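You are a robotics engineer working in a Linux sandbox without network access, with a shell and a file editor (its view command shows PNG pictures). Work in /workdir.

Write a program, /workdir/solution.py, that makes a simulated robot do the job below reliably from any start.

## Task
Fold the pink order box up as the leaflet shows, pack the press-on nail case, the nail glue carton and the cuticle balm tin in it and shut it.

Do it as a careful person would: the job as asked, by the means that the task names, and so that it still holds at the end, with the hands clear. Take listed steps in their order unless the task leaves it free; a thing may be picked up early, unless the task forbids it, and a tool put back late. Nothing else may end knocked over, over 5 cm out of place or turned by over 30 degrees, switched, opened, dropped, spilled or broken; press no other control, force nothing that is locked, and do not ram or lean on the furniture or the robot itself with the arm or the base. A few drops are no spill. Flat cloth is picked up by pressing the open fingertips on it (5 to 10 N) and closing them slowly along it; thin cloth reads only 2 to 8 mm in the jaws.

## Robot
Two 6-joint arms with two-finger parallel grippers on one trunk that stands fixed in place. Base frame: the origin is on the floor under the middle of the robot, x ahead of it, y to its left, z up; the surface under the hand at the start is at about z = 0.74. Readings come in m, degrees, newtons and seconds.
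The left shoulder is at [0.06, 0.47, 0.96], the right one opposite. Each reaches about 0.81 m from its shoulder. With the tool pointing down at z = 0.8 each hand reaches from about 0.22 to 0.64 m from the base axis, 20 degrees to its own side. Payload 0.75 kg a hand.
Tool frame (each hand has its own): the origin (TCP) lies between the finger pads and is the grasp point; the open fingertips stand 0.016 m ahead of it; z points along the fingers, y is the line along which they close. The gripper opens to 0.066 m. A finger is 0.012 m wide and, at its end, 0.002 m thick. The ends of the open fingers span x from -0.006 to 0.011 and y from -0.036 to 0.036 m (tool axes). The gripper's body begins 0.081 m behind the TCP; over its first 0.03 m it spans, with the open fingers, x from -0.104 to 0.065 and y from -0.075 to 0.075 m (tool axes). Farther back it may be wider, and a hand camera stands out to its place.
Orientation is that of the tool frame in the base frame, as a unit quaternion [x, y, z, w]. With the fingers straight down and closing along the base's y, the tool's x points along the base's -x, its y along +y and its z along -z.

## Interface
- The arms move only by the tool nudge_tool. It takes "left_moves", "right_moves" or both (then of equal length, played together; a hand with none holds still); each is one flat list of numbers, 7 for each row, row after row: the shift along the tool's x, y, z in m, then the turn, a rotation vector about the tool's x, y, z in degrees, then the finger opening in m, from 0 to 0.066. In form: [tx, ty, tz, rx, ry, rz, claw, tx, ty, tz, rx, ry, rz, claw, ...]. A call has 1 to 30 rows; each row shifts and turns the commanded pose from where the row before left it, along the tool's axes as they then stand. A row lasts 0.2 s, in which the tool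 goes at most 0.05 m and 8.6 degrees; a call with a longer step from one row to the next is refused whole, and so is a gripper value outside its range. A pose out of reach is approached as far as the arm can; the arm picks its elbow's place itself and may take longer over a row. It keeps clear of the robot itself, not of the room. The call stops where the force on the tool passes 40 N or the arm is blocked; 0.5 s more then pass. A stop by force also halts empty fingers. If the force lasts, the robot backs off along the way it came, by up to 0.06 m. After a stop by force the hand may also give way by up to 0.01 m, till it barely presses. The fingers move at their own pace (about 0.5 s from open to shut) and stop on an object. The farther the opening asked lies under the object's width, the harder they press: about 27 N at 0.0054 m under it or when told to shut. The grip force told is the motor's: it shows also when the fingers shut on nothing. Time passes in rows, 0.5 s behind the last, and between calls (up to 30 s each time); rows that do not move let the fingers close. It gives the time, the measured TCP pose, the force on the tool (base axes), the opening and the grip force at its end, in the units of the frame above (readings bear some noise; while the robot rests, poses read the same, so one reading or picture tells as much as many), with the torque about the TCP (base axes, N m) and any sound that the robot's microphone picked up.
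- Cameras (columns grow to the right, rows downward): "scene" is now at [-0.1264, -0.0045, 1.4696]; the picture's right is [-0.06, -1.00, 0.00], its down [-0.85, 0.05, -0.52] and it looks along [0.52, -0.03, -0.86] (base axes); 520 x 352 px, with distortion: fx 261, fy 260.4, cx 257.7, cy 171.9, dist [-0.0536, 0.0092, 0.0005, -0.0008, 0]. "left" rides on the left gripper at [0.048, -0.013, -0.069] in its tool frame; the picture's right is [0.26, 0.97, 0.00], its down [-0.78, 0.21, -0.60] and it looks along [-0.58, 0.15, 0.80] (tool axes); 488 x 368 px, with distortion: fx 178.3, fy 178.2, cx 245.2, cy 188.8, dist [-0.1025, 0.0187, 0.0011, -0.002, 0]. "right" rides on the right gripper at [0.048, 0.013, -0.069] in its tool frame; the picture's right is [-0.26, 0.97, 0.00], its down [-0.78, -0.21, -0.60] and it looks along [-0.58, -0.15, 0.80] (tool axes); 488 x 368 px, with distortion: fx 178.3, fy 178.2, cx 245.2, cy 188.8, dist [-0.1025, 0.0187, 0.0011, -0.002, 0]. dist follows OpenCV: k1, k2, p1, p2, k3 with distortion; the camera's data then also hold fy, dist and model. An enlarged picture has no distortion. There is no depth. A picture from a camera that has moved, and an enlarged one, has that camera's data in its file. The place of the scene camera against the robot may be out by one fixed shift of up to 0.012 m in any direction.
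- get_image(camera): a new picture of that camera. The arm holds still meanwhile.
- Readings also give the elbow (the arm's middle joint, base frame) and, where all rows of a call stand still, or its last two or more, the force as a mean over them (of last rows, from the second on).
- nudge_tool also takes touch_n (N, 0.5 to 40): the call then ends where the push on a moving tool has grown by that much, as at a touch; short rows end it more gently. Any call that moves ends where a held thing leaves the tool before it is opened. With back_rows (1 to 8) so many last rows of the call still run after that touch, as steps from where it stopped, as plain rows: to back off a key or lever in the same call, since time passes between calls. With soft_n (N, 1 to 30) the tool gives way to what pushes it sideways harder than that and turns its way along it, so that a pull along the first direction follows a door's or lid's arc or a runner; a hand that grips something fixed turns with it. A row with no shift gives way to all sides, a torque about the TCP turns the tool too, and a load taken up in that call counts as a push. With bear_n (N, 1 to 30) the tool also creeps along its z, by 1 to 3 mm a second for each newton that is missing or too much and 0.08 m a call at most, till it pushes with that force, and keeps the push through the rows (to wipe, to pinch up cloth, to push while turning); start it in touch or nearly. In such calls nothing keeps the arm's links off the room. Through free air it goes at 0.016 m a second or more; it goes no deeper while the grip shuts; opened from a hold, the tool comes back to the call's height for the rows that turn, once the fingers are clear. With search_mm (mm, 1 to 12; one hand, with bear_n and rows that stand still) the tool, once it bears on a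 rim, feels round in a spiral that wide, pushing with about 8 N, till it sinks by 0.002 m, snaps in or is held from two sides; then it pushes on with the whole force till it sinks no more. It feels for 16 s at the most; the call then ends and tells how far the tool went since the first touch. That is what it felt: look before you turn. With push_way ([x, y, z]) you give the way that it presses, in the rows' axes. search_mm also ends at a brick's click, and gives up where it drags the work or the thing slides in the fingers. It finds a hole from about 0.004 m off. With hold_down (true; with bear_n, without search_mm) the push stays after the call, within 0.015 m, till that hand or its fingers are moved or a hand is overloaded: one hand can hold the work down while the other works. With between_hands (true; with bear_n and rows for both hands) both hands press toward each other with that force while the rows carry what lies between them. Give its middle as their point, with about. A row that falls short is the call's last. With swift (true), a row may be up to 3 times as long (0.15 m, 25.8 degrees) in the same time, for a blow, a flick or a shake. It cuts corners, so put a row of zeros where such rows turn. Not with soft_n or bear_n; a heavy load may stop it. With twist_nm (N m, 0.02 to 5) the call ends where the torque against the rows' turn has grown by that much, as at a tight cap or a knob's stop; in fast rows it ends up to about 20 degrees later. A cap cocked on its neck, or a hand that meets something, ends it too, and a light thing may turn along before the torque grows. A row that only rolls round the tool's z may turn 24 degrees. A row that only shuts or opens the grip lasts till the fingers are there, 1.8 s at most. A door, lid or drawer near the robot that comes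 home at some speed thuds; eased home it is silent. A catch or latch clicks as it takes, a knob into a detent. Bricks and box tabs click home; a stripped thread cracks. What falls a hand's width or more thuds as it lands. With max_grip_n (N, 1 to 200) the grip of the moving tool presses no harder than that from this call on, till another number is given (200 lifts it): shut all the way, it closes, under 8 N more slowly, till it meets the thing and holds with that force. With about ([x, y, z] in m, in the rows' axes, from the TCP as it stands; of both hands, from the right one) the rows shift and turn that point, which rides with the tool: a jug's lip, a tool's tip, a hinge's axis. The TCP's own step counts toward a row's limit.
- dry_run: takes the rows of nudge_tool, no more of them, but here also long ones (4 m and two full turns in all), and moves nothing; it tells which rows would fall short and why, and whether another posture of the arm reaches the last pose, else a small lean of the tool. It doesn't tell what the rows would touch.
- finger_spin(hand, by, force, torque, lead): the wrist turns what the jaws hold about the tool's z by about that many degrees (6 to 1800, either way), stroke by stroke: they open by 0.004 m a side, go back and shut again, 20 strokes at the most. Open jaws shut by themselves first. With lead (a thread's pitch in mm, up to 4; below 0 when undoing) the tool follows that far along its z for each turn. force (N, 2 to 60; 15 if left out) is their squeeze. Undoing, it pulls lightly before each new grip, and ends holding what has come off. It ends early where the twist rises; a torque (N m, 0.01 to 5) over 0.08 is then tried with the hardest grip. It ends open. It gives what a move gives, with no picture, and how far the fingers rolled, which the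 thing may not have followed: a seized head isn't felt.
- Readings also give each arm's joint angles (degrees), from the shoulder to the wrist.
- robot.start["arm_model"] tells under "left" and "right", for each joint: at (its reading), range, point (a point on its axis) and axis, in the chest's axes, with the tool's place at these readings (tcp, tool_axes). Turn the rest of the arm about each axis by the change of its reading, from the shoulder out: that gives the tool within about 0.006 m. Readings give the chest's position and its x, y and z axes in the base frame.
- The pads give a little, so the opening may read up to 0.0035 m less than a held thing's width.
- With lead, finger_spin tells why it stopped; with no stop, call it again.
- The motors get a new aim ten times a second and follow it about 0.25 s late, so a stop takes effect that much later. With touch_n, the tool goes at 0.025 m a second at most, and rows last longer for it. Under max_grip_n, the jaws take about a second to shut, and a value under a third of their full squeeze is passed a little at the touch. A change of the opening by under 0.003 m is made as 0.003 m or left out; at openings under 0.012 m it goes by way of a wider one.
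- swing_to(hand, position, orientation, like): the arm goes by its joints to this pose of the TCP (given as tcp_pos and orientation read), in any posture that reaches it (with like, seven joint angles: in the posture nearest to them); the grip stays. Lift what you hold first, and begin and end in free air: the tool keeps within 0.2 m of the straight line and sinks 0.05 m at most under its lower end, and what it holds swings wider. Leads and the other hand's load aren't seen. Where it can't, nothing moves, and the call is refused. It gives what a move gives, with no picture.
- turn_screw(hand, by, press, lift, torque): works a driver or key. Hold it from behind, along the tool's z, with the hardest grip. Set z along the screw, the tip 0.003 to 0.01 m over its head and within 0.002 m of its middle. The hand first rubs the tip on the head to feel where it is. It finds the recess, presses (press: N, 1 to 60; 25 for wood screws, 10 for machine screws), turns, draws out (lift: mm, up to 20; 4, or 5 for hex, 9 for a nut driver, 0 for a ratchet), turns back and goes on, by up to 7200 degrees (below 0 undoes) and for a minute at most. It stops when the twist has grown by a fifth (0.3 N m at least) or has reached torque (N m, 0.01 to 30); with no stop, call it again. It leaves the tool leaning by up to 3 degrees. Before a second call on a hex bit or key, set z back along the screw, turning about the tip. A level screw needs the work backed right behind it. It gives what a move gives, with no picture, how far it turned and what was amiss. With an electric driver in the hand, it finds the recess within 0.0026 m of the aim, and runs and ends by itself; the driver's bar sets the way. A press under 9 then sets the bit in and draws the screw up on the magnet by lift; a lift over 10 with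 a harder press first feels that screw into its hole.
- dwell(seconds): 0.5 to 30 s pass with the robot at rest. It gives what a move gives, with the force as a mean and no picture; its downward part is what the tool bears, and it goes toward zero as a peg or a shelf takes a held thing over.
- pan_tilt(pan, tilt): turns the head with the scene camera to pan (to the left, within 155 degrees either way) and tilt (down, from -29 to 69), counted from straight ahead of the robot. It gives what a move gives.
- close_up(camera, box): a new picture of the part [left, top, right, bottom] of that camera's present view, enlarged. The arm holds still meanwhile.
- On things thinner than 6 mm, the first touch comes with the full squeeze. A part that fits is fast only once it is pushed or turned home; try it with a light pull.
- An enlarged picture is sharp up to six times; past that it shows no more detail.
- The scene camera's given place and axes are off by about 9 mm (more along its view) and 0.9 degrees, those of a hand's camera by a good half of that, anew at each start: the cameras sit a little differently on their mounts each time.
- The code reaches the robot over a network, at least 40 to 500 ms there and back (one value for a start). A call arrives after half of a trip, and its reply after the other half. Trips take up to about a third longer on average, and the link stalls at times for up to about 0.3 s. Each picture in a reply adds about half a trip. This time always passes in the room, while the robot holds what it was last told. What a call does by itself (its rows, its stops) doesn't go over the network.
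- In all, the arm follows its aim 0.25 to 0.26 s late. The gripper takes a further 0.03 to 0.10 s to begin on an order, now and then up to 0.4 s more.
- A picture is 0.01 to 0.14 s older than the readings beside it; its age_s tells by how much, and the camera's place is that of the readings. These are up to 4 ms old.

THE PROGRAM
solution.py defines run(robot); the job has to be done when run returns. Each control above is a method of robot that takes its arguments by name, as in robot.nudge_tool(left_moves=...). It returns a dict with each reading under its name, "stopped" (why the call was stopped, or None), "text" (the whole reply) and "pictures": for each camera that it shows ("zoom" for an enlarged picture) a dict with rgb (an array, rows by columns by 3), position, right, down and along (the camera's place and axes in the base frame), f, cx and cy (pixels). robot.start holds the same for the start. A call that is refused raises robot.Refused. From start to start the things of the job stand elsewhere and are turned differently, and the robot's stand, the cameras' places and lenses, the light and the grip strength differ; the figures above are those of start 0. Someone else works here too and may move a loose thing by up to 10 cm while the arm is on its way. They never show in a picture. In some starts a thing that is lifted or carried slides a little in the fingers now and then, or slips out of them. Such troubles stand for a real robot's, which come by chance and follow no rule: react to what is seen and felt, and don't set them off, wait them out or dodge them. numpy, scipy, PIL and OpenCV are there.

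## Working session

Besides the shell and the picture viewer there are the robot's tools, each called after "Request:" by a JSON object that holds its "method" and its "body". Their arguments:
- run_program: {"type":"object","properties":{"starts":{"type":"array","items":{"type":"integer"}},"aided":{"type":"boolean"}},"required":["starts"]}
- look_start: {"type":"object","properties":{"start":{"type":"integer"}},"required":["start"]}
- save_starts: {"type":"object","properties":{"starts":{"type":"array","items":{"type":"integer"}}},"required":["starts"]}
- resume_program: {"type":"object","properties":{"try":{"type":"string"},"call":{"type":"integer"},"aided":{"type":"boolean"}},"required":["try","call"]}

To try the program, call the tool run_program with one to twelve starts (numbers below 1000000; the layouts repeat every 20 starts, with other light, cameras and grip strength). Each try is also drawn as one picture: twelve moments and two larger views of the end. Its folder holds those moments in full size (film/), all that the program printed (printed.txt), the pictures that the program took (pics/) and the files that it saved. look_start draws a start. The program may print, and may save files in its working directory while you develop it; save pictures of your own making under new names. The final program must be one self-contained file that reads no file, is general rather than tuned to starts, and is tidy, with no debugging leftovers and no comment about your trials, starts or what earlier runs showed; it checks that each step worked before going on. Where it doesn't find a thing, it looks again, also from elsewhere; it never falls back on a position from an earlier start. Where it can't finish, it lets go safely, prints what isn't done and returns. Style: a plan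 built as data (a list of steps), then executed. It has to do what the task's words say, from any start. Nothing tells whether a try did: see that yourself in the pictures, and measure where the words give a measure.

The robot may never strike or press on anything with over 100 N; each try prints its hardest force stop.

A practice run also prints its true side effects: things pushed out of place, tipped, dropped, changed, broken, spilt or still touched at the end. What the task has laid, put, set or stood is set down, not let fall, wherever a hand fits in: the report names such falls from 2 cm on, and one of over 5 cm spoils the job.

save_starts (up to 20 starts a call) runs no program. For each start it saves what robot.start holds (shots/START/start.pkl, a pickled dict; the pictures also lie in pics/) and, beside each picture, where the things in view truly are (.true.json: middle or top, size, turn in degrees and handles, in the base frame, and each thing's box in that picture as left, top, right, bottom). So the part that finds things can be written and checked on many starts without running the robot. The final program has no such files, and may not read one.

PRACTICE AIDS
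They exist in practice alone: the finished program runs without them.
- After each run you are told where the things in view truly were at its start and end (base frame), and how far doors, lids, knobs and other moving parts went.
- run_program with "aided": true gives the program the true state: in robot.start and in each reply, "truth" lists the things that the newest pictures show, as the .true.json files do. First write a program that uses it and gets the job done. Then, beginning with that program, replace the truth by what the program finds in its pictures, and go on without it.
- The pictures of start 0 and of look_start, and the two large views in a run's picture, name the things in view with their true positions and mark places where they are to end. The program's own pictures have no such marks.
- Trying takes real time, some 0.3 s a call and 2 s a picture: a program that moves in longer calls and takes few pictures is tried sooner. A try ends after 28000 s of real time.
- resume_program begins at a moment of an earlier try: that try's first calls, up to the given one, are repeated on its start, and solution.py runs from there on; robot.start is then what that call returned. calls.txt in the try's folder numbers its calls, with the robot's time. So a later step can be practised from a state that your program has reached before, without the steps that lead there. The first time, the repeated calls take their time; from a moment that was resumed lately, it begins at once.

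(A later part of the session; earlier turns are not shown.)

Request:
{"method": "run_program", "body": {"starts": [0,1,19,3], "aided": true}}

```text
start 0: the program ran to its end; ended at 1508 s after 607 calls; force stops 1, the hardest at 41 N; side effects: none; picture: runs/088_start0/film.png
truly, at the start (base frame, m): pink order box middle [0.342, -0.198, 0.741], turned -127.0 degrees; press-on nail case middle [0.564, -0.064, 0.756], turned -140.0 degrees; pink order box inside top [0.343, -0.199, 0.743], turned -127.0 degrees; nail glue carton middle [0.513, -0.003, 0.756], turned -140.0 degrees; cuticle balm tin middle [0.464, 0.055, 0.756], turned -140.0 degrees; pink order box left front ear middle [0.332, -0.059, 0.741], turned to -0.0 degrees (shut 90.0, open 0.0); order board middle [0.513, -0.003, 0.744], turned -140.0 degrees; pink order box left side middle [0.406, -0.115, 0.741], turned to -0.0 degrees (shut 90.0, open 0.0); pink order box inner wall middle [0.228, -0.111, 0.741], turned to 0.0 degrees (shut 90.0, open 0.0); pink order box wall top middle [0.249, -0.127, 0.741], turned to -0.0 degrees (shut 90.0, open 0.0); pink order box front wall middle [0.27, -0.144, 0.741], turned to -0.0 degrees (shut 90.0, open 0.0); pink order box right lid wing middle [0.426, -0.381, 0.741], turned to 0.0 degrees (shut 90.0, open 0.0); pink order box right back ear middle [0.35, -0.336, 0.741], turned to 0.0 degrees (shut 90.0, open 0.0); pink order box lid middle [0.481, -0.304, 0.741], turned to -0.0 degrees (shut 90.0, open 0.0); pink order box back wall middle [0.414, -0.253, 0.741], turned to -0.0 degrees (shut 90.0, open 0.0); pink order box lid flap middle [0.545, -0.353, 0.741], turned to 0.0 degrees (shut 90.0, open 0.0)
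truly, at the end (base frame, m): pink order box middle [0.317, -0.157, 0.742], turned 150.0 degrees; press-on nail case middle [0.566, -0.062, 0.756], turned -139.0 degrees; pink order box inside top [0.317, -0.158, 0.743], turned 150.0 degrees; nail glue carton middle [0.514, -0.002, 0.756], turned -139.0 degrees; cuticle balm tin middle [0.465, 0.055, 0.756], turned -139.0 degrees; pink order box left lid wing middle [0.31, -0.358, 0.742], turned to 0.2 degrees (shut 90.0, open 0.0); pink order box lid flap middle [0.19, -0.378, 0.742], turned to 0.0 degrees (shut 90.0, open 0.0); pink order box lid middle [0.23, -0.308, 0.741], turned to 0.0 degrees (shut 90.0, open 0.0); pink order box left back ear middle [0.334, -0.239, 0.765], turned to 90.8 degrees (shut 90.0, open 0.0); pink order box back wall middle [0.272, -0.235, 0.741], turned to -0.0 degrees (shut 90.0, open 0.0); pink order box right back ear middle [0.238, -0.184, 0.765], turned to 90.6 degrees (shut 90.0, open 0.0); pink order box left side middle [0.388, -0.197, 0.765], turned to 89.2 degrees (shut 90.0, open 0.0); pink order box right lid wing middle [0.147, -0.264, 0.742], turned to 0.0 degrees (shut 90.0, open 0.0); pink order box right side middle [0.247, -0.116, 0.765], turned to 90.3 degrees (shut 90.0, open 0.0); pink order box left front ear middle [0.395, -0.128, 0.765], turned to 89.7 degrees (shut 90.0, open 0.0); order box leaflet middle [0.645, -0.468, 0.873], turned -150.0 degrees
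truly, parts that move: pink order box left front ear turns from 90 (shut) to 0 (open) degrees: -0 at the start, -48.9 to 157 on the way, 89.7 at the end; pink order box left side turns from 90 (shut) to 0 (open) degrees: -0 at the start, -0 to 151.7 on the way, 89.2 at the end; pink order box inner wall turns from 90 (shut) to 0 (open) degrees: 0 at the start, 0 to 50.5 on the way, 23.4 at the end; pink order box wall top turns from 90 (shut) to 0 (open) degrees: -0 at the start, -0.6 to 14.4 on the way, 0.1 at the end; pink order box front wall turns from 90 (shut) to 0 (open) degrees: -0 at the start, -1.2 to 11.2 on the way, 0 at the end; pink order box right lid wing turns from 90 (shut) to 0 (open) degrees: 0 at the start, 0 to 0 on the way, 0 at the end; pink order box right back ear turns from 90 (shut) to 0 (open) degrees: 0 at the start, -65.4 to 157.2 on the way, 90.6 at the end; pink order box lid turns from 90 (shut) to 0 (open) degrees: -0 at the start, -0 to 0.2 on the way, 0 at the end
[35.  0.  3.] lean 39 cpu 3
  see 195 [0.84] mv 1 ls 3/4
@195 t484 left side's edge: R(-8,)1 m13 hold [35.  0.  3.] lean 39 cpu 0
@233 t564 left side: R(-8, 0)1 m18 hold [ 30. -48.   3.] lean 32 cpu 3
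  see 273 [0.84] mv 17 ls 91/90 lfe -26 lbe -25/-26
@273 t679 left back ear: R(0,)0 m16 hold [  50. -145.    3.] lean 14 cpu 2
  see 297 [0.83] mv 3 ls 89/89 lbe 89/91
@297 t756 left front ear: R(0,)1 m13 hold [   0. -145.    3.] lean 39 cpu 1
  see 322 [0.79] mv 3 ls 89/89 lfe 92/90
@322 t841 right front ear: R(0,)1 m12 hold [ -50. -145.    3.] lean 24 cpu 1
  see 353 [0.76] mv 2 rs 89/89 rfe 93/91
@353 t926 move R [ 342. -180. -179.] > [ 334. -172. -169.] > [ 326. -164. -159.] cpu 4
@353 t972 right back ear: R(0,)0 m20 hold [ -50. -145.    3.] lean 14 cpu 6
  see 402 [0.87] mv 3 rs 89/90 rbe 89/91
@402 t1051 move R [ 324. -162. -159.] > [ 324. -154. -169.] > [ 324. -146. -179.] cpu 4
@402 t1090 wall top: L(16,)1 m14 hold [ 0. 27.  3.] lean 32 cpu 5
Trouble with the wall top: the left finger slipped or stuck.
  see 451 [0.88] mv 4 front 2 top 11
@451 t1158 wall top: L(8,)0 m13 hold [ 0. 27.  3.] lean 32 cpu 1
  see 462 [0.85] mv 2 top 11/-1 inner 0/23
Trouble with the wall top: its edge slipped off the finger.
  see 483 [0.85] mv 5 front 2 top 14
@483 t1233 move R [ 331. -140. -179.] > [ 323. -148. -185.] > [ 315. -156. -191.] cpu 3
  see 486 [0.87] mv 0 top 14/0 inner 0/24
@483 t1270 wall top: L(16,)0 m17 hold [10. 34.  3.] lean 32 cpu 4
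  see 511 [0.76] mv 4 top 14/0 inner 0/24
Trouble with the wall top: its edge slipped off the finger.
  see 533 [0.79] mv 7 front 2 top 11
@533 t1342 wall top: L(24,)1 m16 hold [ 0. 27.  3.] lean 32 cpu 1
Trouble with the wall top: the left finger slipped or stuck.
  see 564 [0.81] mv 6 front 2 top 12
@564 t1410 move R [ 326. -145. -190.] > [ 318. -153. -200.] > [ 310. -161. -210.] cpu 3
  see 567 [0.8] mv 0 top 12/0 inner 0/23
@564 t1447 wall top: L(24,)0 m18 hold [-10.  20.   3.] lean 32 cpu 4
  see 583 [0.81] mv 1 top 12/0 inner 0/23
  see 590 [0.84] mv 2 top 12/0 inner 0/23
   # 597 ['stopped in row 3 (right hand): the force on the tool passed its limit at 41 N (the readings are from after the stop); the commanded pose is now the measured one']
Trouble with the wall top: a move was stopped: stopped in row 3 (right hand): the force on the tool passed its limit at 41 N (the readings are from after the stop); the commanded pose is now the measured one.
  see 607 [0.8] mv 1 front 2 top 13
STOPPED debug stop step 2 call 607

start 1: the program ran to its end; ended at 1332 s after 574 calls; force stops 1, the hardest at 50 N; side effects: none; picture: runs/088_start1/film.png
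truly, at the start (base frame, m): pink order box middle [0.309, -0.133, 0.741], turned -152.0 degrees; press-on nail case middle [0.516, 0.0, 0.756], turned -134.0 degrees; pink order box inside top [0.31, -0.135, 0.743], turned -152.0 degrees; nail glue carton middle [0.459, 0.056, 0.756], turned -134.0 degrees; cuticle balm tin middle [0.405, 0.108, 0.756], turned -134.0 degrees; pink order box left front ear middle [0.357, -0.002, 0.741], turned to -0.0 degrees (shut 90.0, open 0.0); order board middle [0.459, 0.056, 0.744], turned -134.0 degrees; pink order box inner wall middle [0.241, -0.007, 0.741], turned to 0.0 degrees (shut 90.0, open 0.0); pink order box wall top middle [0.253, -0.03, 0.741], turned to -0.0 degrees (shut 90.0, open 0.0); pink order box front wall middle [0.266, -0.054, 0.741], turned to -0.0 degrees (shut 90.0, open 0.0); pink order box back wall middle [0.351, -0.213, 0.741], turned to -0.0 degrees (shut 90.0, open 0.0); pink order box lid middle [0.392, -0.288, 0.741], turned to -0.0 degrees (shut 90.0, open 0.0); pink order box left side middle [0.401, -0.084, 0.741], turned to -0.0 degrees (shut 90.0, open 0.0); pink order box left lid wing middle [0.476, -0.246, 0.741], turned to 0.0 degrees (shut 90.0, open 0.0); pink order box left back ear middle [0.444, -0.163, 0.741], turned to 0.0 degrees (shut 90.0, open 0.0); pink order box right lid wing middle [0.31, -0.335, 0.741], turned to 0.0 degrees (shut 90.0, open 0.0)
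truly, at the end (base frame, m): pink order box middle [0.342, -0.131, 0.742], turned 177.0 degrees; press-on nail case middle [0.516, 0.0, 0.756], turned -134.0 degrees; pink order box inside top [0.341, -0.133, 0.743], turned 177.0 degrees; nail glue carton middle [0.459, 0.056, 0.756], turned -134.0 degrees; cuticle balm tin middle [0.405, 0.108, 0.756], turned -134.0 degrees; pink order box lid flap middle [0.327, -0.387, 0.742], turned to 0.0 degrees (shut 90.0, open 0.0); pink order box lid middle [0.332, -0.306, 0.742], turned to -0.0 degrees (shut 90.0, open 0.0); pink order box right lid wing middle [0.237, -0.304, 0.742], turned to 0.0 degrees (shut 90.0, open 0.0); pink order box left lid wing middle [0.426, -0.314, 0.742], turned to 0.0 degrees (shut 90.0, open 0.0); pink order box right back ear middle [0.283, -0.191, 0.765], turned to 89.8 degrees (shut 90.0, open 0.0); pink order box back wall middle [0.337, -0.221, 0.742], turned to 0.0 degrees (shut 90.0, open 0.0); pink order box left back ear middle [0.393, -0.197, 0.765], turned to 90.8 degrees (shut 90.0, open 0.0); pink order box right side middle [0.26, -0.127, 0.765], turned to 89.7 degrees (shut 90.0, open 0.0); order box leaflet middle [0.619, -0.42, 0.873], turned -124.0 degrees; pink order box left side middle [0.423, -0.136, 0.765], turned to 89.6 degrees (shut 90.0, open 0.0); pink order box right front ear middle [0.293, -0.065, 0.765], turned to 89.6 degrees (shut 90.0, open 0.0)
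truly, parts that move: pink order box left front ear turns from 90 (shut) to 0 (open) degrees: -0 at the start, -39.7 to 157.1 on the way, 89.1 at the end; pink order box inner wall turns from 90 (shut) to 0 (open) degrees: 0 at the start, 0 to 33.6 on the way, 15.9 at the end; pink order box wall top turns from 90 (shut) to 0 (open) degrees: -0 at the start, -0.2 to 17.5 on the way, 5.9 at the end; pink order box front wall turns from 90 (shut) to 0 (open) degrees: -0 at the start, -2.6 to 67.1 on the way, 17.5 at the end; pink order box back wall turns from 90 (shut) to 0 (open) degrees: -0 at the start, -0.7 to 0.4 on the way, 0 at the end; pink order box lid turns from 90 (shut) to 0 (open) degrees: -0 at the start, -0.1 to 0.1 on the way, -0 at the end; pink order box left side turns from 90 (shut) to 0 (open) degrees: -0 at the start, -0 to 149.4 on the way, 89.6 at the end; pink order box left lid wing turns from 90 (shut) to 0 (open) degrees: 0 at the start, 0 to 0 on the way, 0 at the end
 146, 141, 136, 137]
  D [-4.2  3.1  0.1]
@56 t138 left side's edge: L(24,)1 m16 hold [55.  0.  3.] lean 14 cpu 1
   # 80 ['stopped in row 2 (right hand): the force on the tool passed its limit at 50 N (the readings are from after the stop) (hand on the other arm); the commanded pose is now the measured one']
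Trouble with the left side's edge: a move was stopped: stopped in row 2 (right hand): the force on the tool passed its limit at 50 N (the readings are from after the stop) (hand on the other arm); the commanded pose is now the measured one.
  see 91 [0.95] mv 2 ls 1/1
@91 t209 left side's edge: R(-24,)1 m17 hold [-15.   0.   3.] lean 39 cpu 1
@128 t283 left side: L(16, -35)1 m20 hold [30. 24.  3.] lean 24 cpu 3
  see 174 [0.93] mv 9 ls 90/89 lfe -21 lbe -20/-20
@174 t392 move R [ 308. -131. -150.] > [ 308. -131. -154.] > [ 324. -147. -138.] cpu 1
@174 t428 right side's edge: R(24,)0 m19 hold [-35.   0.   3.] lean 32 cpu 3
@225 t492 move R [ 327. -147. -137.] > [ 343. -147. -147.] > [ 359. -147. -157.] cpu 5
@225 t532 right side: R(8, 35)1 m16 hold [-30. -24.   3.] lean 32 cpu 6
  see 278 [0.92] mv 4 rs 90/92 rfe -31/-30 rbe -29/-30
@278 t630 left back ear: R(0,)0 m22 hold [ -50. -145.    3.] lean 14 cpu 2
  see 310 [0.91] mv 5 ls 91/89 lbe 90/91
@310 t715 right back ear: R(0,)0 m22 hold [ -50. -145.    3.] lean 14 cpu 2
  see 339 [0.95] mv 2 rs 89/90 rbe 90/90
@339 t793 left front ear: R(0,)1 m10 hold [   0. -145.    3.] lean 39 cpu 1
  see 364 [0.92] mv 2 ls 90/89 lfe 91
@364 t870 right front ear: R(0,)1 m15 hold [ -50. -145.    3.] lean 24 cpu 0
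  see 391 [0.92] mv 0 rs 89/90 rfe 91/90
@391 t946 move R [ 365. -150. -157.] > [ 341. -150. -171.] > [ 317. -150. -185.] cpu 5
@391 t984 wall top: L(16,)1 m18 hold [10. 27.  3.] lean 32 cpu 6
  see 446 [0.86] mv 3 front 36 top 10
@446 t1060 wall top: L(8,)0 m11 hold [ 0. 27.  3.] lean 32 cpu 1
Trouble with the wall top: the left finger slipped or stuck.
  see 480 [0.89] mv 5 front 18 top 7
@480 t1131 wall top: L(16,)0 m17 hold [ 0. 27.  3.] lean 32 cpu 1
Trouble with the wall top: its edge slipped off the finger.
  see 516 [0.87] mv 6 front 18 top 6
@516 t1205 wall top: L(8,)0 m13 hold [ 0. 27.  3.] lean 32 cpu 1
Trouble with the wall top: the left finger slipped or stuck.
  see 549 [0.87] mv 6 front 18 top 6
@549 t1274 wall top: L(8,)1 m15 hold [-10.  27.   3.] lean 32 cpu 1
Trouble with the wall top: the left finger slipped or stuck.
  see 574 [0.88] mv 4 front 18 top 6
STOPPED debug stop step 2 call 574

start 19: the program ran to its end; ended at 1642 s after 719 calls; force stops 1, the hardest at 40 N; side effects: none; picture: runs/088_start19/film.png
truly, at the start (base frame, m): pink order box middle [0.359, 0.096, 0.741], turned -107.0 degrees; press-on nail case middle [0.453, 0.309, 0.756], turned -89.0 degrees; pink order box inside top [0.361, 0.095, 0.743], turned -107.0 degrees; nail glue carton middle [0.373, 0.308, 0.756], turned -89.0 degrees; cuticle balm tin middle [0.298, 0.307, 0.756], turned -89.0 degrees; pink order box right front ear middle [0.241, 0.021, 0.741], turned to -0.0 degrees (shut 90.0, open 0.0); pink order box right side middle [0.329, -0.005, 0.741], turned to -0.0 degrees (shut 90.0, open 0.0); pink order box front wall middle [0.273, 0.121, 0.741], turned to -0.0 degrees (shut 90.0, open 0.0); pink order box wall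 top middle [0.247, 0.129, 0.741], turned to -0.0 degrees (shut 90.0, open 0.0); pink order box inner wall middle [0.221, 0.137, 0.741], turned to 0.0 degrees (shut 90.0, open 0.0); pink order box right back ear middle [0.415, -0.03, 0.741], turned to 0.0 degrees (shut 90.0, open 0.0); pink order box back wall middle [0.446, 0.07, 0.741], turned to -0.0 degrees (shut 90.0, open 0.0); pink order box left front ear middle [0.3, 0.223, 0.741], turned to -0.0 degrees (shut 90.0, open 0.0); pink order box left side middle [0.389, 0.196, 0.741], turned to -0.0 degrees (shut 90.0, open 0.0); order board middle [0.373, 0.308, 0.744], turned -89.0 degrees; pink order box right lid wing middle [0.503, -0.046, 0.741], turned to 0.0 degrees (shut 90.0, open 0.0)
truly, at the end (base frame, m): pink order box middle [0.427, 0.04, 0.742], turned -155.0 degrees; press-on nail case middle [0.453, 0.309, 0.756], turned -89.0 degrees; pink order box inside top [0.428, 0.038, 0.743], turned -155.0 degrees; nail glue carton middle [0.373, 0.308, 0.756], turned -89.0 degrees; cuticle balm tin middle [0.299, 0.307, 0.756], turned -89.0 degrees; order board middle [0.373, 0.308, 0.744], turned -89.0 degrees; pink order box wall top middle [0.387, 0.129, 0.781], turned to 7.6 degrees (shut 90.0, open 0.0); pink order box inner wall middle [0.394, 0.113, 0.796], turned to 90.1 degrees (shut 90.0, open 0.0); pink order box right lid wing middle [0.416, -0.161, 0.742], turned to 0.2 degrees (shut 90.0, open 0.0); towel middle [0.533, 0.594, 0.762], its own corners [[0.627, 0.651, 0.744], [0.539, 0.599, 0.743], [0.374, 0.561, 0.763], [0.589, 0.666, 0.758]], 30% lying open; pink order box front wall middle [0.394, 0.114, 0.76], turned to 50.9 degrees (shut 90.0, open 0.0); pink order box left front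 ear middle [0.449, 0.12, 0.765], turned to 89.0 degrees (shut 90.0, open 0.0); pink order box right front ear middle [0.353, 0.076, 0.765], turned to 89.0 degrees (shut 90.0, open 0.0); pink order box lid flap middle [0.534, -0.192, 0.742], turned to 0.0 degrees (shut 90.0, open 0.0); pink order box lid middle [0.5, -0.119, 0.742], turned to -0.0 degrees (shut 90.0, open 0.0)
truly, parts that move: pink order box right front ear turns from 90 (shut) to 0 (open) degrees: -0 at the start, -64.1 to 155.8 on the way, 89 at the end; pink order box right side turns from 90 (shut) to 0 (open) degrees: -0 at the start, -0 to 156.2 on the way, 89.8 at the end; pink order box front wall turns from 90 (shut) to 0 (open) degrees: -0 at the start, -1.7 to 91.4 on the way, 50.9 at the end; pink order box wall top turns from 90 (shut) to 0 (open) degrees: -0 at the start, -0.3 to 26.1 on the way, 7.6 at the end; pink order box inner wall turns from 90 (shut) to 0 (open) degrees: 0 at the start, 0 to 154.4 on the way, 90.1 at the end; pink order box right back ear turns from 90 (shut) to 0 (open) degrees: 0 at the start, -64.1 to 158.1 on the way, 90.6 at the end; pink order box back wall turns from 90 (shut) to 0 (open) degrees: -0 at the start, -2.9 to 0.3 on the way, -0 at the end; pink order box left front ear turns from 90 (shut) to 0 (open) degrees: -0 at the start, -45 to 157.1 on the way, 89 at the end
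 386.   46. -137.] > [ 386.   46. -147.] > [ 386.   46. -157.] cpu 4
  see 428 [0.89] mv 0 front 42/48 top 46/4 inner 37/68
  see 446 [0.91] mv 3 front 42/48 top 46/4 inner 37/68
@425 t1074 front wall: L(-8,)1 m16 hold [ 0. 34.  3.] lean 39 cpu 6
  see 449 [0.93] mv 0 front 42/48 top 46/4 inner 37/68
  see 453 [0.94] mv 1 front 42/48 top 46/4 inner 37/68
   # 459 ['stopped in row 12 (left hand): the held thing left the tool; the commanded pose is now the measured one']
Trouble with the front wall: the inner wall did not stay down.
  see 487 [0.93] mv 6 front 48/51 top 33/8 inner 62/79
@487 t1163 front wall: L(-16,)1 m16 hold [ 0. 34.  3.] lean 39 cpu 1
  see 490 [0.95] mv 0 top 33/8 inner 62/79
  see 498 [0.96] mv 1 top 33/8 inner 62/79
   # 506 ['stopped in row 12 (left hand): the held thing left the tool; the commanded pose is now the measured one']
Trouble with the front wall: the inner wall did not stay down.
  see 534 [0.94] mv 6 front 49/52 top 27/7 inner 68/80
@534 t1260 wall top: L(0,)0 m18 hold [ 0. 34.  3.] lean 39 cpu 1
  see 536 [0.94] mv 0 top 27/7 inner 68/80
  see 545 [0.97] mv 1 top 27/7 inner 68/80
Trouble with the wall top: the left finger slipped or stuck.
  see 565 [0.89] mv 19 front 36/37 top 27/10 inner 68/80
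@565 t1324 wall top: L(-8,)1 m11 hold [ 0. 34.  3.] lean 24 cpu 1
  see 568 [0.92] mv 1 top 27/10 inner 68/80
  see 576 [0.92] mv 1 top 27/10 inner 68/80
Trouble with the wall top: its edge slipped off the finger.
  see 599 [0.91] mv 4 front 20/24 top 39/10 inner 68/90
@599 t1386 front wall: L(-8,)1 m16 hold [ 0. 34.  3.] lean 39 cpu 1
  see 602 [0.9] mv 0 top 39/10 inner 68/90
  see 608 [0.92] mv 2 top 39/10 inner 68/90
   # 614 ['stopped in row 12 (left hand): the held thing left the tool; the commanded pose is now the measured one']
Trouble with the front wall: the inner wall did not stay down.
  see 642 [0.93] mv 5 front 47/50 top 30/7 inner 71/90
@642 t1478 wall top: L(8,)0 m17 hold [ 0. 34.  3.] lean 32 cpu 1
  see 645 [0.88] mv 0 top 30/7 inner 71/90
  see 653 [0.96] mv 1 top 30/7 inner 71/90
Trouble with the wall top: the left finger slipped or stuck.
  see 674 [0.89] mv 25 front 32/36 top 37/9 inner 71/90
@674 t1544 front wall: L(-8,)1 m16 hold [ 0. 34.  3.] lean 39 cpu 1
  see 677 [0.88] mv 0 top 37/9 inner 71/90
  see 685 [0.94] mv 1 top 37/9 inner 71/90
Trouble with the front wall: the inner wall did not stay down.
  see 719 [0.94] mv 3 front 48/51 top 28/8 inner 74/90
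STOPPED too many attempts failed step 2 call 719

start 3: the program ran to its end; ended at 1517 s after 646 calls; force stops 1, the hardest at 44 N; side effects: none; picture: runs/088_start3/film.png
truly, at the start (base frame, m): pink order box middle [0.327, -0.123, 0.741], turned -140.0 degrees; press-on nail case middle [0.534, -0.033, 0.756], turned -142.0 degrees; pink order box inside top [0.328, -0.124, 0.743], turned -140.0 degrees; nail glue carton middle [0.486, 0.031, 0.756], turned -142.0 degrees; cuticle balm tin middle [0.44, 0.09, 0.756], turned -142.0 degrees; pink order box back wall middle [0.385, -0.191, 0.741], turned to -0.0 degrees (shut 90.0, open 0.0); pink order box right side middle [0.247, -0.191, 0.741], turned to -0.0 degrees (shut 90.0, open 0.0); pink order box front wall middle [0.268, -0.054, 0.741], turned to -0.0 degrees (shut 90.0, open 0.0); pink order box right back ear middle [0.305, -0.259, 0.741], turned to 0.0 degrees (shut 90.0, open 0.0); pink order box left side middle [0.407, -0.054, 0.741], turned to -0.0 degrees (shut 90.0, open 0.0); pink order box wall top middle [0.251, -0.033, 0.741], turned to -0.0 degrees (shut 90.0, open 0.0); pink order box right front ear middle [0.187, -0.12, 0.741], turned to -0.0 degrees (shut 90.0, open 0.0); pink order box left back ear middle [0.465, -0.123, 0.741], turned to 0.0 degrees (shut 90.0, open 0.0); pink order box inner wall middle [0.234, -0.013, 0.741], turned to 0.0 degrees (shut 90.0, open 0.0); pink order box left front ear middle [0.347, 0.016, 0.741], turned to -0.0 degrees (shut 90.0, open 0.0); pink order box lid middle [0.44, -0.256, 0.741], turned to -0.0 degrees (shut 90.0, open 0.0)
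truly, at the end (base frame, m): pink order box middle [0.344, -0.044, 0.742], turned -144.0 degrees; press-on nail case middle [0.534, -0.03, 0.756], turned -142.0 degrees; pink order box inside top [0.345, -0.045, 0.743], turned -144.0 degrees; nail glue carton middle [0.485, 0.033, 0.756], turned -142.0 degrees; cuticle balm tin middle [0.44, 0.092, 0.756], turned -142.0 degrees; pink order box right lid wing middle [0.371, -0.244, 0.742], turned to 0.2 degrees (shut 90.0, open 0.0); order box leaflet middle [0.61, -0.424, 0.873], turned -137.0 degrees; pink order box right back ear middle [0.336, -0.127, 0.765], turned to 89.6 degrees (shut 90.0, open 0.0); pink order box lid flap middle [0.493, -0.252, 0.742], turned to 0.0 degrees (shut 90.0, open 0.0); pink order box lid middle [0.446, -0.187, 0.742], turned to -0.0 degrees (shut 90.0, open 0.0); pink order box right side middle [0.278, -0.091, 0.765], turned to 90.8 degrees (shut 90.0, open 0.0); pink order box back wall middle [0.396, -0.117, 0.742], turned to 0.0 degrees (shut 90.0, open 0.0); pink order box wall top middle [0.286, 0.036, 0.78], turned to 28.8 degrees (shut 90.0, open 0.0); pink order box inner wall middle [0.298, 0.02, 0.792], turned to 80.6 degrees (shut 90.0, open 0.0); pink order box left front ear middle [0.35, 0.037, 0.765], turned to 92.2 degrees (shut 90.0, open 0.0); pink order box left back ear middle [0.425, -0.063, 0.765], turned to 90.2 degrees (shut 90.0, open 0.0)
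truly, parts that move: pink order box back wall turns from 90 (shut) to 0 (open) degrees: -0 at the start, -2 to 0.4 on the way, 0 at the end; pink order box right side turns from 90 (shut) to 0 (open) degrees: -0 at the start, -0 to 152.4 on the way, 90.8 at the end; pink order box front wall turns from 90 (shut) to 0 (open) degrees: -0 at the start, -0.7 to 91.4 on the way, 47.7 at the end; pink order box right back ear turns from 90 (shut) to 0 (open) degrees: 0 at the start, -51.5 to 157.2 on the way, 89.6 at the end; pink order box left side turns from 90 (shut) to 0 (open) degrees: -0 at the start, -0 to 152.2 on the way, 90.8 at the end; pink order box wall top turns from 90 (shut) to 0 (open) degrees: -0 at the start, -0.2 to 58.3 on the way, 28.8 at the end; pink order box right front ear turns from 90 (shut) to 0 (open) degrees: -0 at the start, -51.5 to 157.2 on the way, 93.9 at the end; pink order box left back ear turns from 90 (shut) to 0 (open) degrees: 0 at the start, -50.7 to 157.8 on the way, 90.2 at the end
de: L(16, -35)1 m19 hold [30. 24.  3.] lean 24 cpu 4
  see 171 [0.89] mv 10 ls 91/91 lfe -28 lbe -26/-27
@171 t407 right side's edge: R(16,)0 m16 hold [-35.   0.   3.] lean 24 cpu 0
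@204 t472 move R [ 335. -118. -139.] > [ 351. -118. -137.] > [ 367. -118. -135.] cpu 4
@204 t514 right side: R(8, 35)1 m17 hold [-30. -24.   3.] lean 32 cpu 6
  see 266 [0.8] mv 5 rs 90/91 rfe -28/-28 rbe -27/-28
@266 t623 left back ear: R(0,)0 m21 hold [ -50. -145.    3.] lean 14 cpu 2
  see 298 [0.82] mv 2 ls 91/90 lbe 90/90
@298 t709 right back ear: R(0,)0 m22 hold [ -50. -145.    3.] lean 14 cpu 2
  see 329 [0.86] mv 0 rs 88/89 rbe 90/90
@329 t789 right front ear: R(0,)1 m16 hold [ -50. -145.    3.] lean 24 cpu 1
  see 358 [0.85] mv 2 rs 87/88 rfe 92/90
@358 t868 move R [ 374. -122. -134.] > [ 350.  -90. -140.] > [ 326.  -58. -146.] cpu 4
@358 t911 left front ear: L(0,)1 m16 hold [ 50. 150.   3.] lean 0 cpu 6
  see 401 [0.87] mv 2 ls 90 lfe 93
@401 t983 wall top: L(-16,)0 m12 hold [ 0. 34.  3.] lean 24 cpu 1
  see 439 [0.88] mv 6 front 2 top 56/5 inner 14/67
@439 t1063 front wall: L(-24,)1 m13 hold [ 0. 34.  3.] lean 32 cpu 1
  see 442 [0.88] mv 0 top 56/5 inner 14/67
  see 450 [0.89] mv 2 top 56/5 inner 14/67
   # 455 ['stopped in row 5 (left hand): the held thing left the tool; the commanded pose is now the measured one']
Trouble with the front wall: the inner wall did not stay down.
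  see 482 [0.93] mv 14 front 49 top 64/13 inner 29/80
@482 t1158 front wall: L(-24,)1 m10 hold [ 0. 34.  3.] lean 32 cpu 1
  see 485 [0.93] mv 0 top 64/13 inner 29/80
  see 493 [0.96] mv 1 top 64/13 inner 29/80
  see 523 [0.94] mv 3 front 52 top 55/26 inner 50/81
@523 t1246 front wall: L(-24,)1 m15 hold [ 0. 27.  3.] lean 39 cpu 1
  see 525 [0.95] mv 0 top 55/26 inner 50/81
  see 531 [0.93] mv 2 top 55/26 inner 50/81
  see 559 [0.95] mv 5 front 50 top 58/29 inner 52/81
@559 t1327 front wall: L(-24,)1 m15 hold [ 0. 27.  3.] lean 39 cpu 1
  see 561 [0.95] mv 1 top 58/29 inner 52/81
  see 569 [0.93] mv 1 top 58/29 inner 52/81
   # 575 ['stopped in row 11 (left hand): the held thing left the tool; the commanded pose is now the measured one']
Trouble with the front wall: the inner wall did not stay down.
  see 604 [0.95] mv 7 front 49 top 48/16 inner 53/80
@604 t1427 front wall: L(-24,)1 m12 hold [ 0. 34.  3.] lean 32 cpu 1
  see 607 [0.95] mv 0 top 48/16 inner 53/80
  see 614 [0.97] mv 1 top 48/16 inner 53/80
  see 646 [0.96] mv 4 front 43 top 55/29 inner 58/81
STOPPED debug stop step 2 call 646
```

```bash
cd /workdir
cat xf.py; grep -A3 "wall top" runs/088_start19/printed.txt | head -12; head -12 runs/088_start0/printed.txt | cut -c1-170
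```

```text
def tab(job, arm, tag=''):
    job.robot.truth = {}
    job.robot.get_image(camera=arm.name)
    if not all('pink order box ' + n in job.robot.truth for n in ('front wall', 'wall top', 'inner wall')):
        t = dict(job.robot.truth); job.robot.close_up(camera='scene', box=PEEK(job)); job.robot.truth.update(t)
    place, a = true_state(job.robot.truth, LAST or job.angles); LAST.update(a)
    E = inverse(job.box) @ job.D @ on_table(place) if place is not None else np.eye(4)
    p = on_panel(a, 'inner', 0, -166.8)
    print(f'  {tag} {job.robot.n} f/t/i {a["front"]:.1f} {a["top"]:.1f} {a["inner"]:.1f} tab {p[1]:.1f} {p[2]:.1f} ears {a["left front ear"]:.0f} {a["right front ear"]:.0f} box', np.r_[E[:2, 3], heading_of(E[:, 0])],
          'gap %.1f G %.0f' % (arm.gap, job.robot.reply[arm.name + '_grasp_force']), 'tip', tip_of(job, arm), '' if 'inner' in KNOWN else '?')
LAST = {}
def tip_of(job, arm):
    tips = [carry(inverse(job.box) @ arm.tool, TIP + s * arm.gap / 2 * Y) for s in (-1, 1)]
    return min(tips, key=lambda p: p[1])
@339 t887 wall top: L(0,)1 m12 hold [-10.  27.   3.] lean 32 cpu 8
  see 396 [0.79] mv 5 front -11/0 top 66/4 inner 14/68
@396 t966 front wall: L(-24,)1 m12 hold [ 0. 34.  3.] lean 32 cpu 1
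  see 399 [0.78] mv 0 front -11/0 top 66/4
--
@534 t1260 wall top: L(0,)0 m18 hold [ 0. 34.  3.] lean 39 cpu 1
  see 536 [0.94] mv 0 top 27/7 inner 68/80
  see 545 [0.97] mv 1 top 27/7 inner 68/80
Trouble with the wall top: the left finger slipped or stuck.
  see 565 [0.89] mv 19 front 36/37 top 27/10 inner 68/80
@565 t1324 wall top: L(-8,)1 m11 hold [ 0. 34.  3.] lean 24 cpu 1
  see 568 [0.92] mv 1 top 27/10 inner 68/80
  cal [ 335.4 -199.6 -127.6] worst 0.22 150 [139, 153, 123, 171, 154, 133, 142, 140, 160, 126, 141, 125]
  D [-6.7 -1.1 -0.4]
@56 t152 right side's edge: R(0,)0 m11 hold [-55.   0.   3.] lean 39 cpu 1
@89 t228 move R [ 338. -200. -127.] > [ 354. -176. -127.] > [ 370. -152. -127.] cpu 4
  see 102 [0.95] mv 19 
@89 t264 right side: R(8, -35)1 m15 hold [-30. -48.   3.] lean 39 cpu 6
  see 145 [0.87] mv 1 rs 93/94 rfe -38/-37 rbe -34/-37
@145 t377 move R [ 374. -152. -132.] > [ 358. -160. -154.] > [ 342. -168. -176.] cpu 1
@145 t411 left side's edge: R(-16,)1 m14 hold [35.  0.  3.] lean 39 cpu 3
  see 195 [0.84] mv 1 ls 3/4
@195 t484 left side's edge: R(-8,)1 m13 hold [35.  0.  3.] lean 39 cpu 0
@233 t564 left side: R(-8, 0)1 m18 hold [ 30. -48.   3.] lean 32 cpu 3
```

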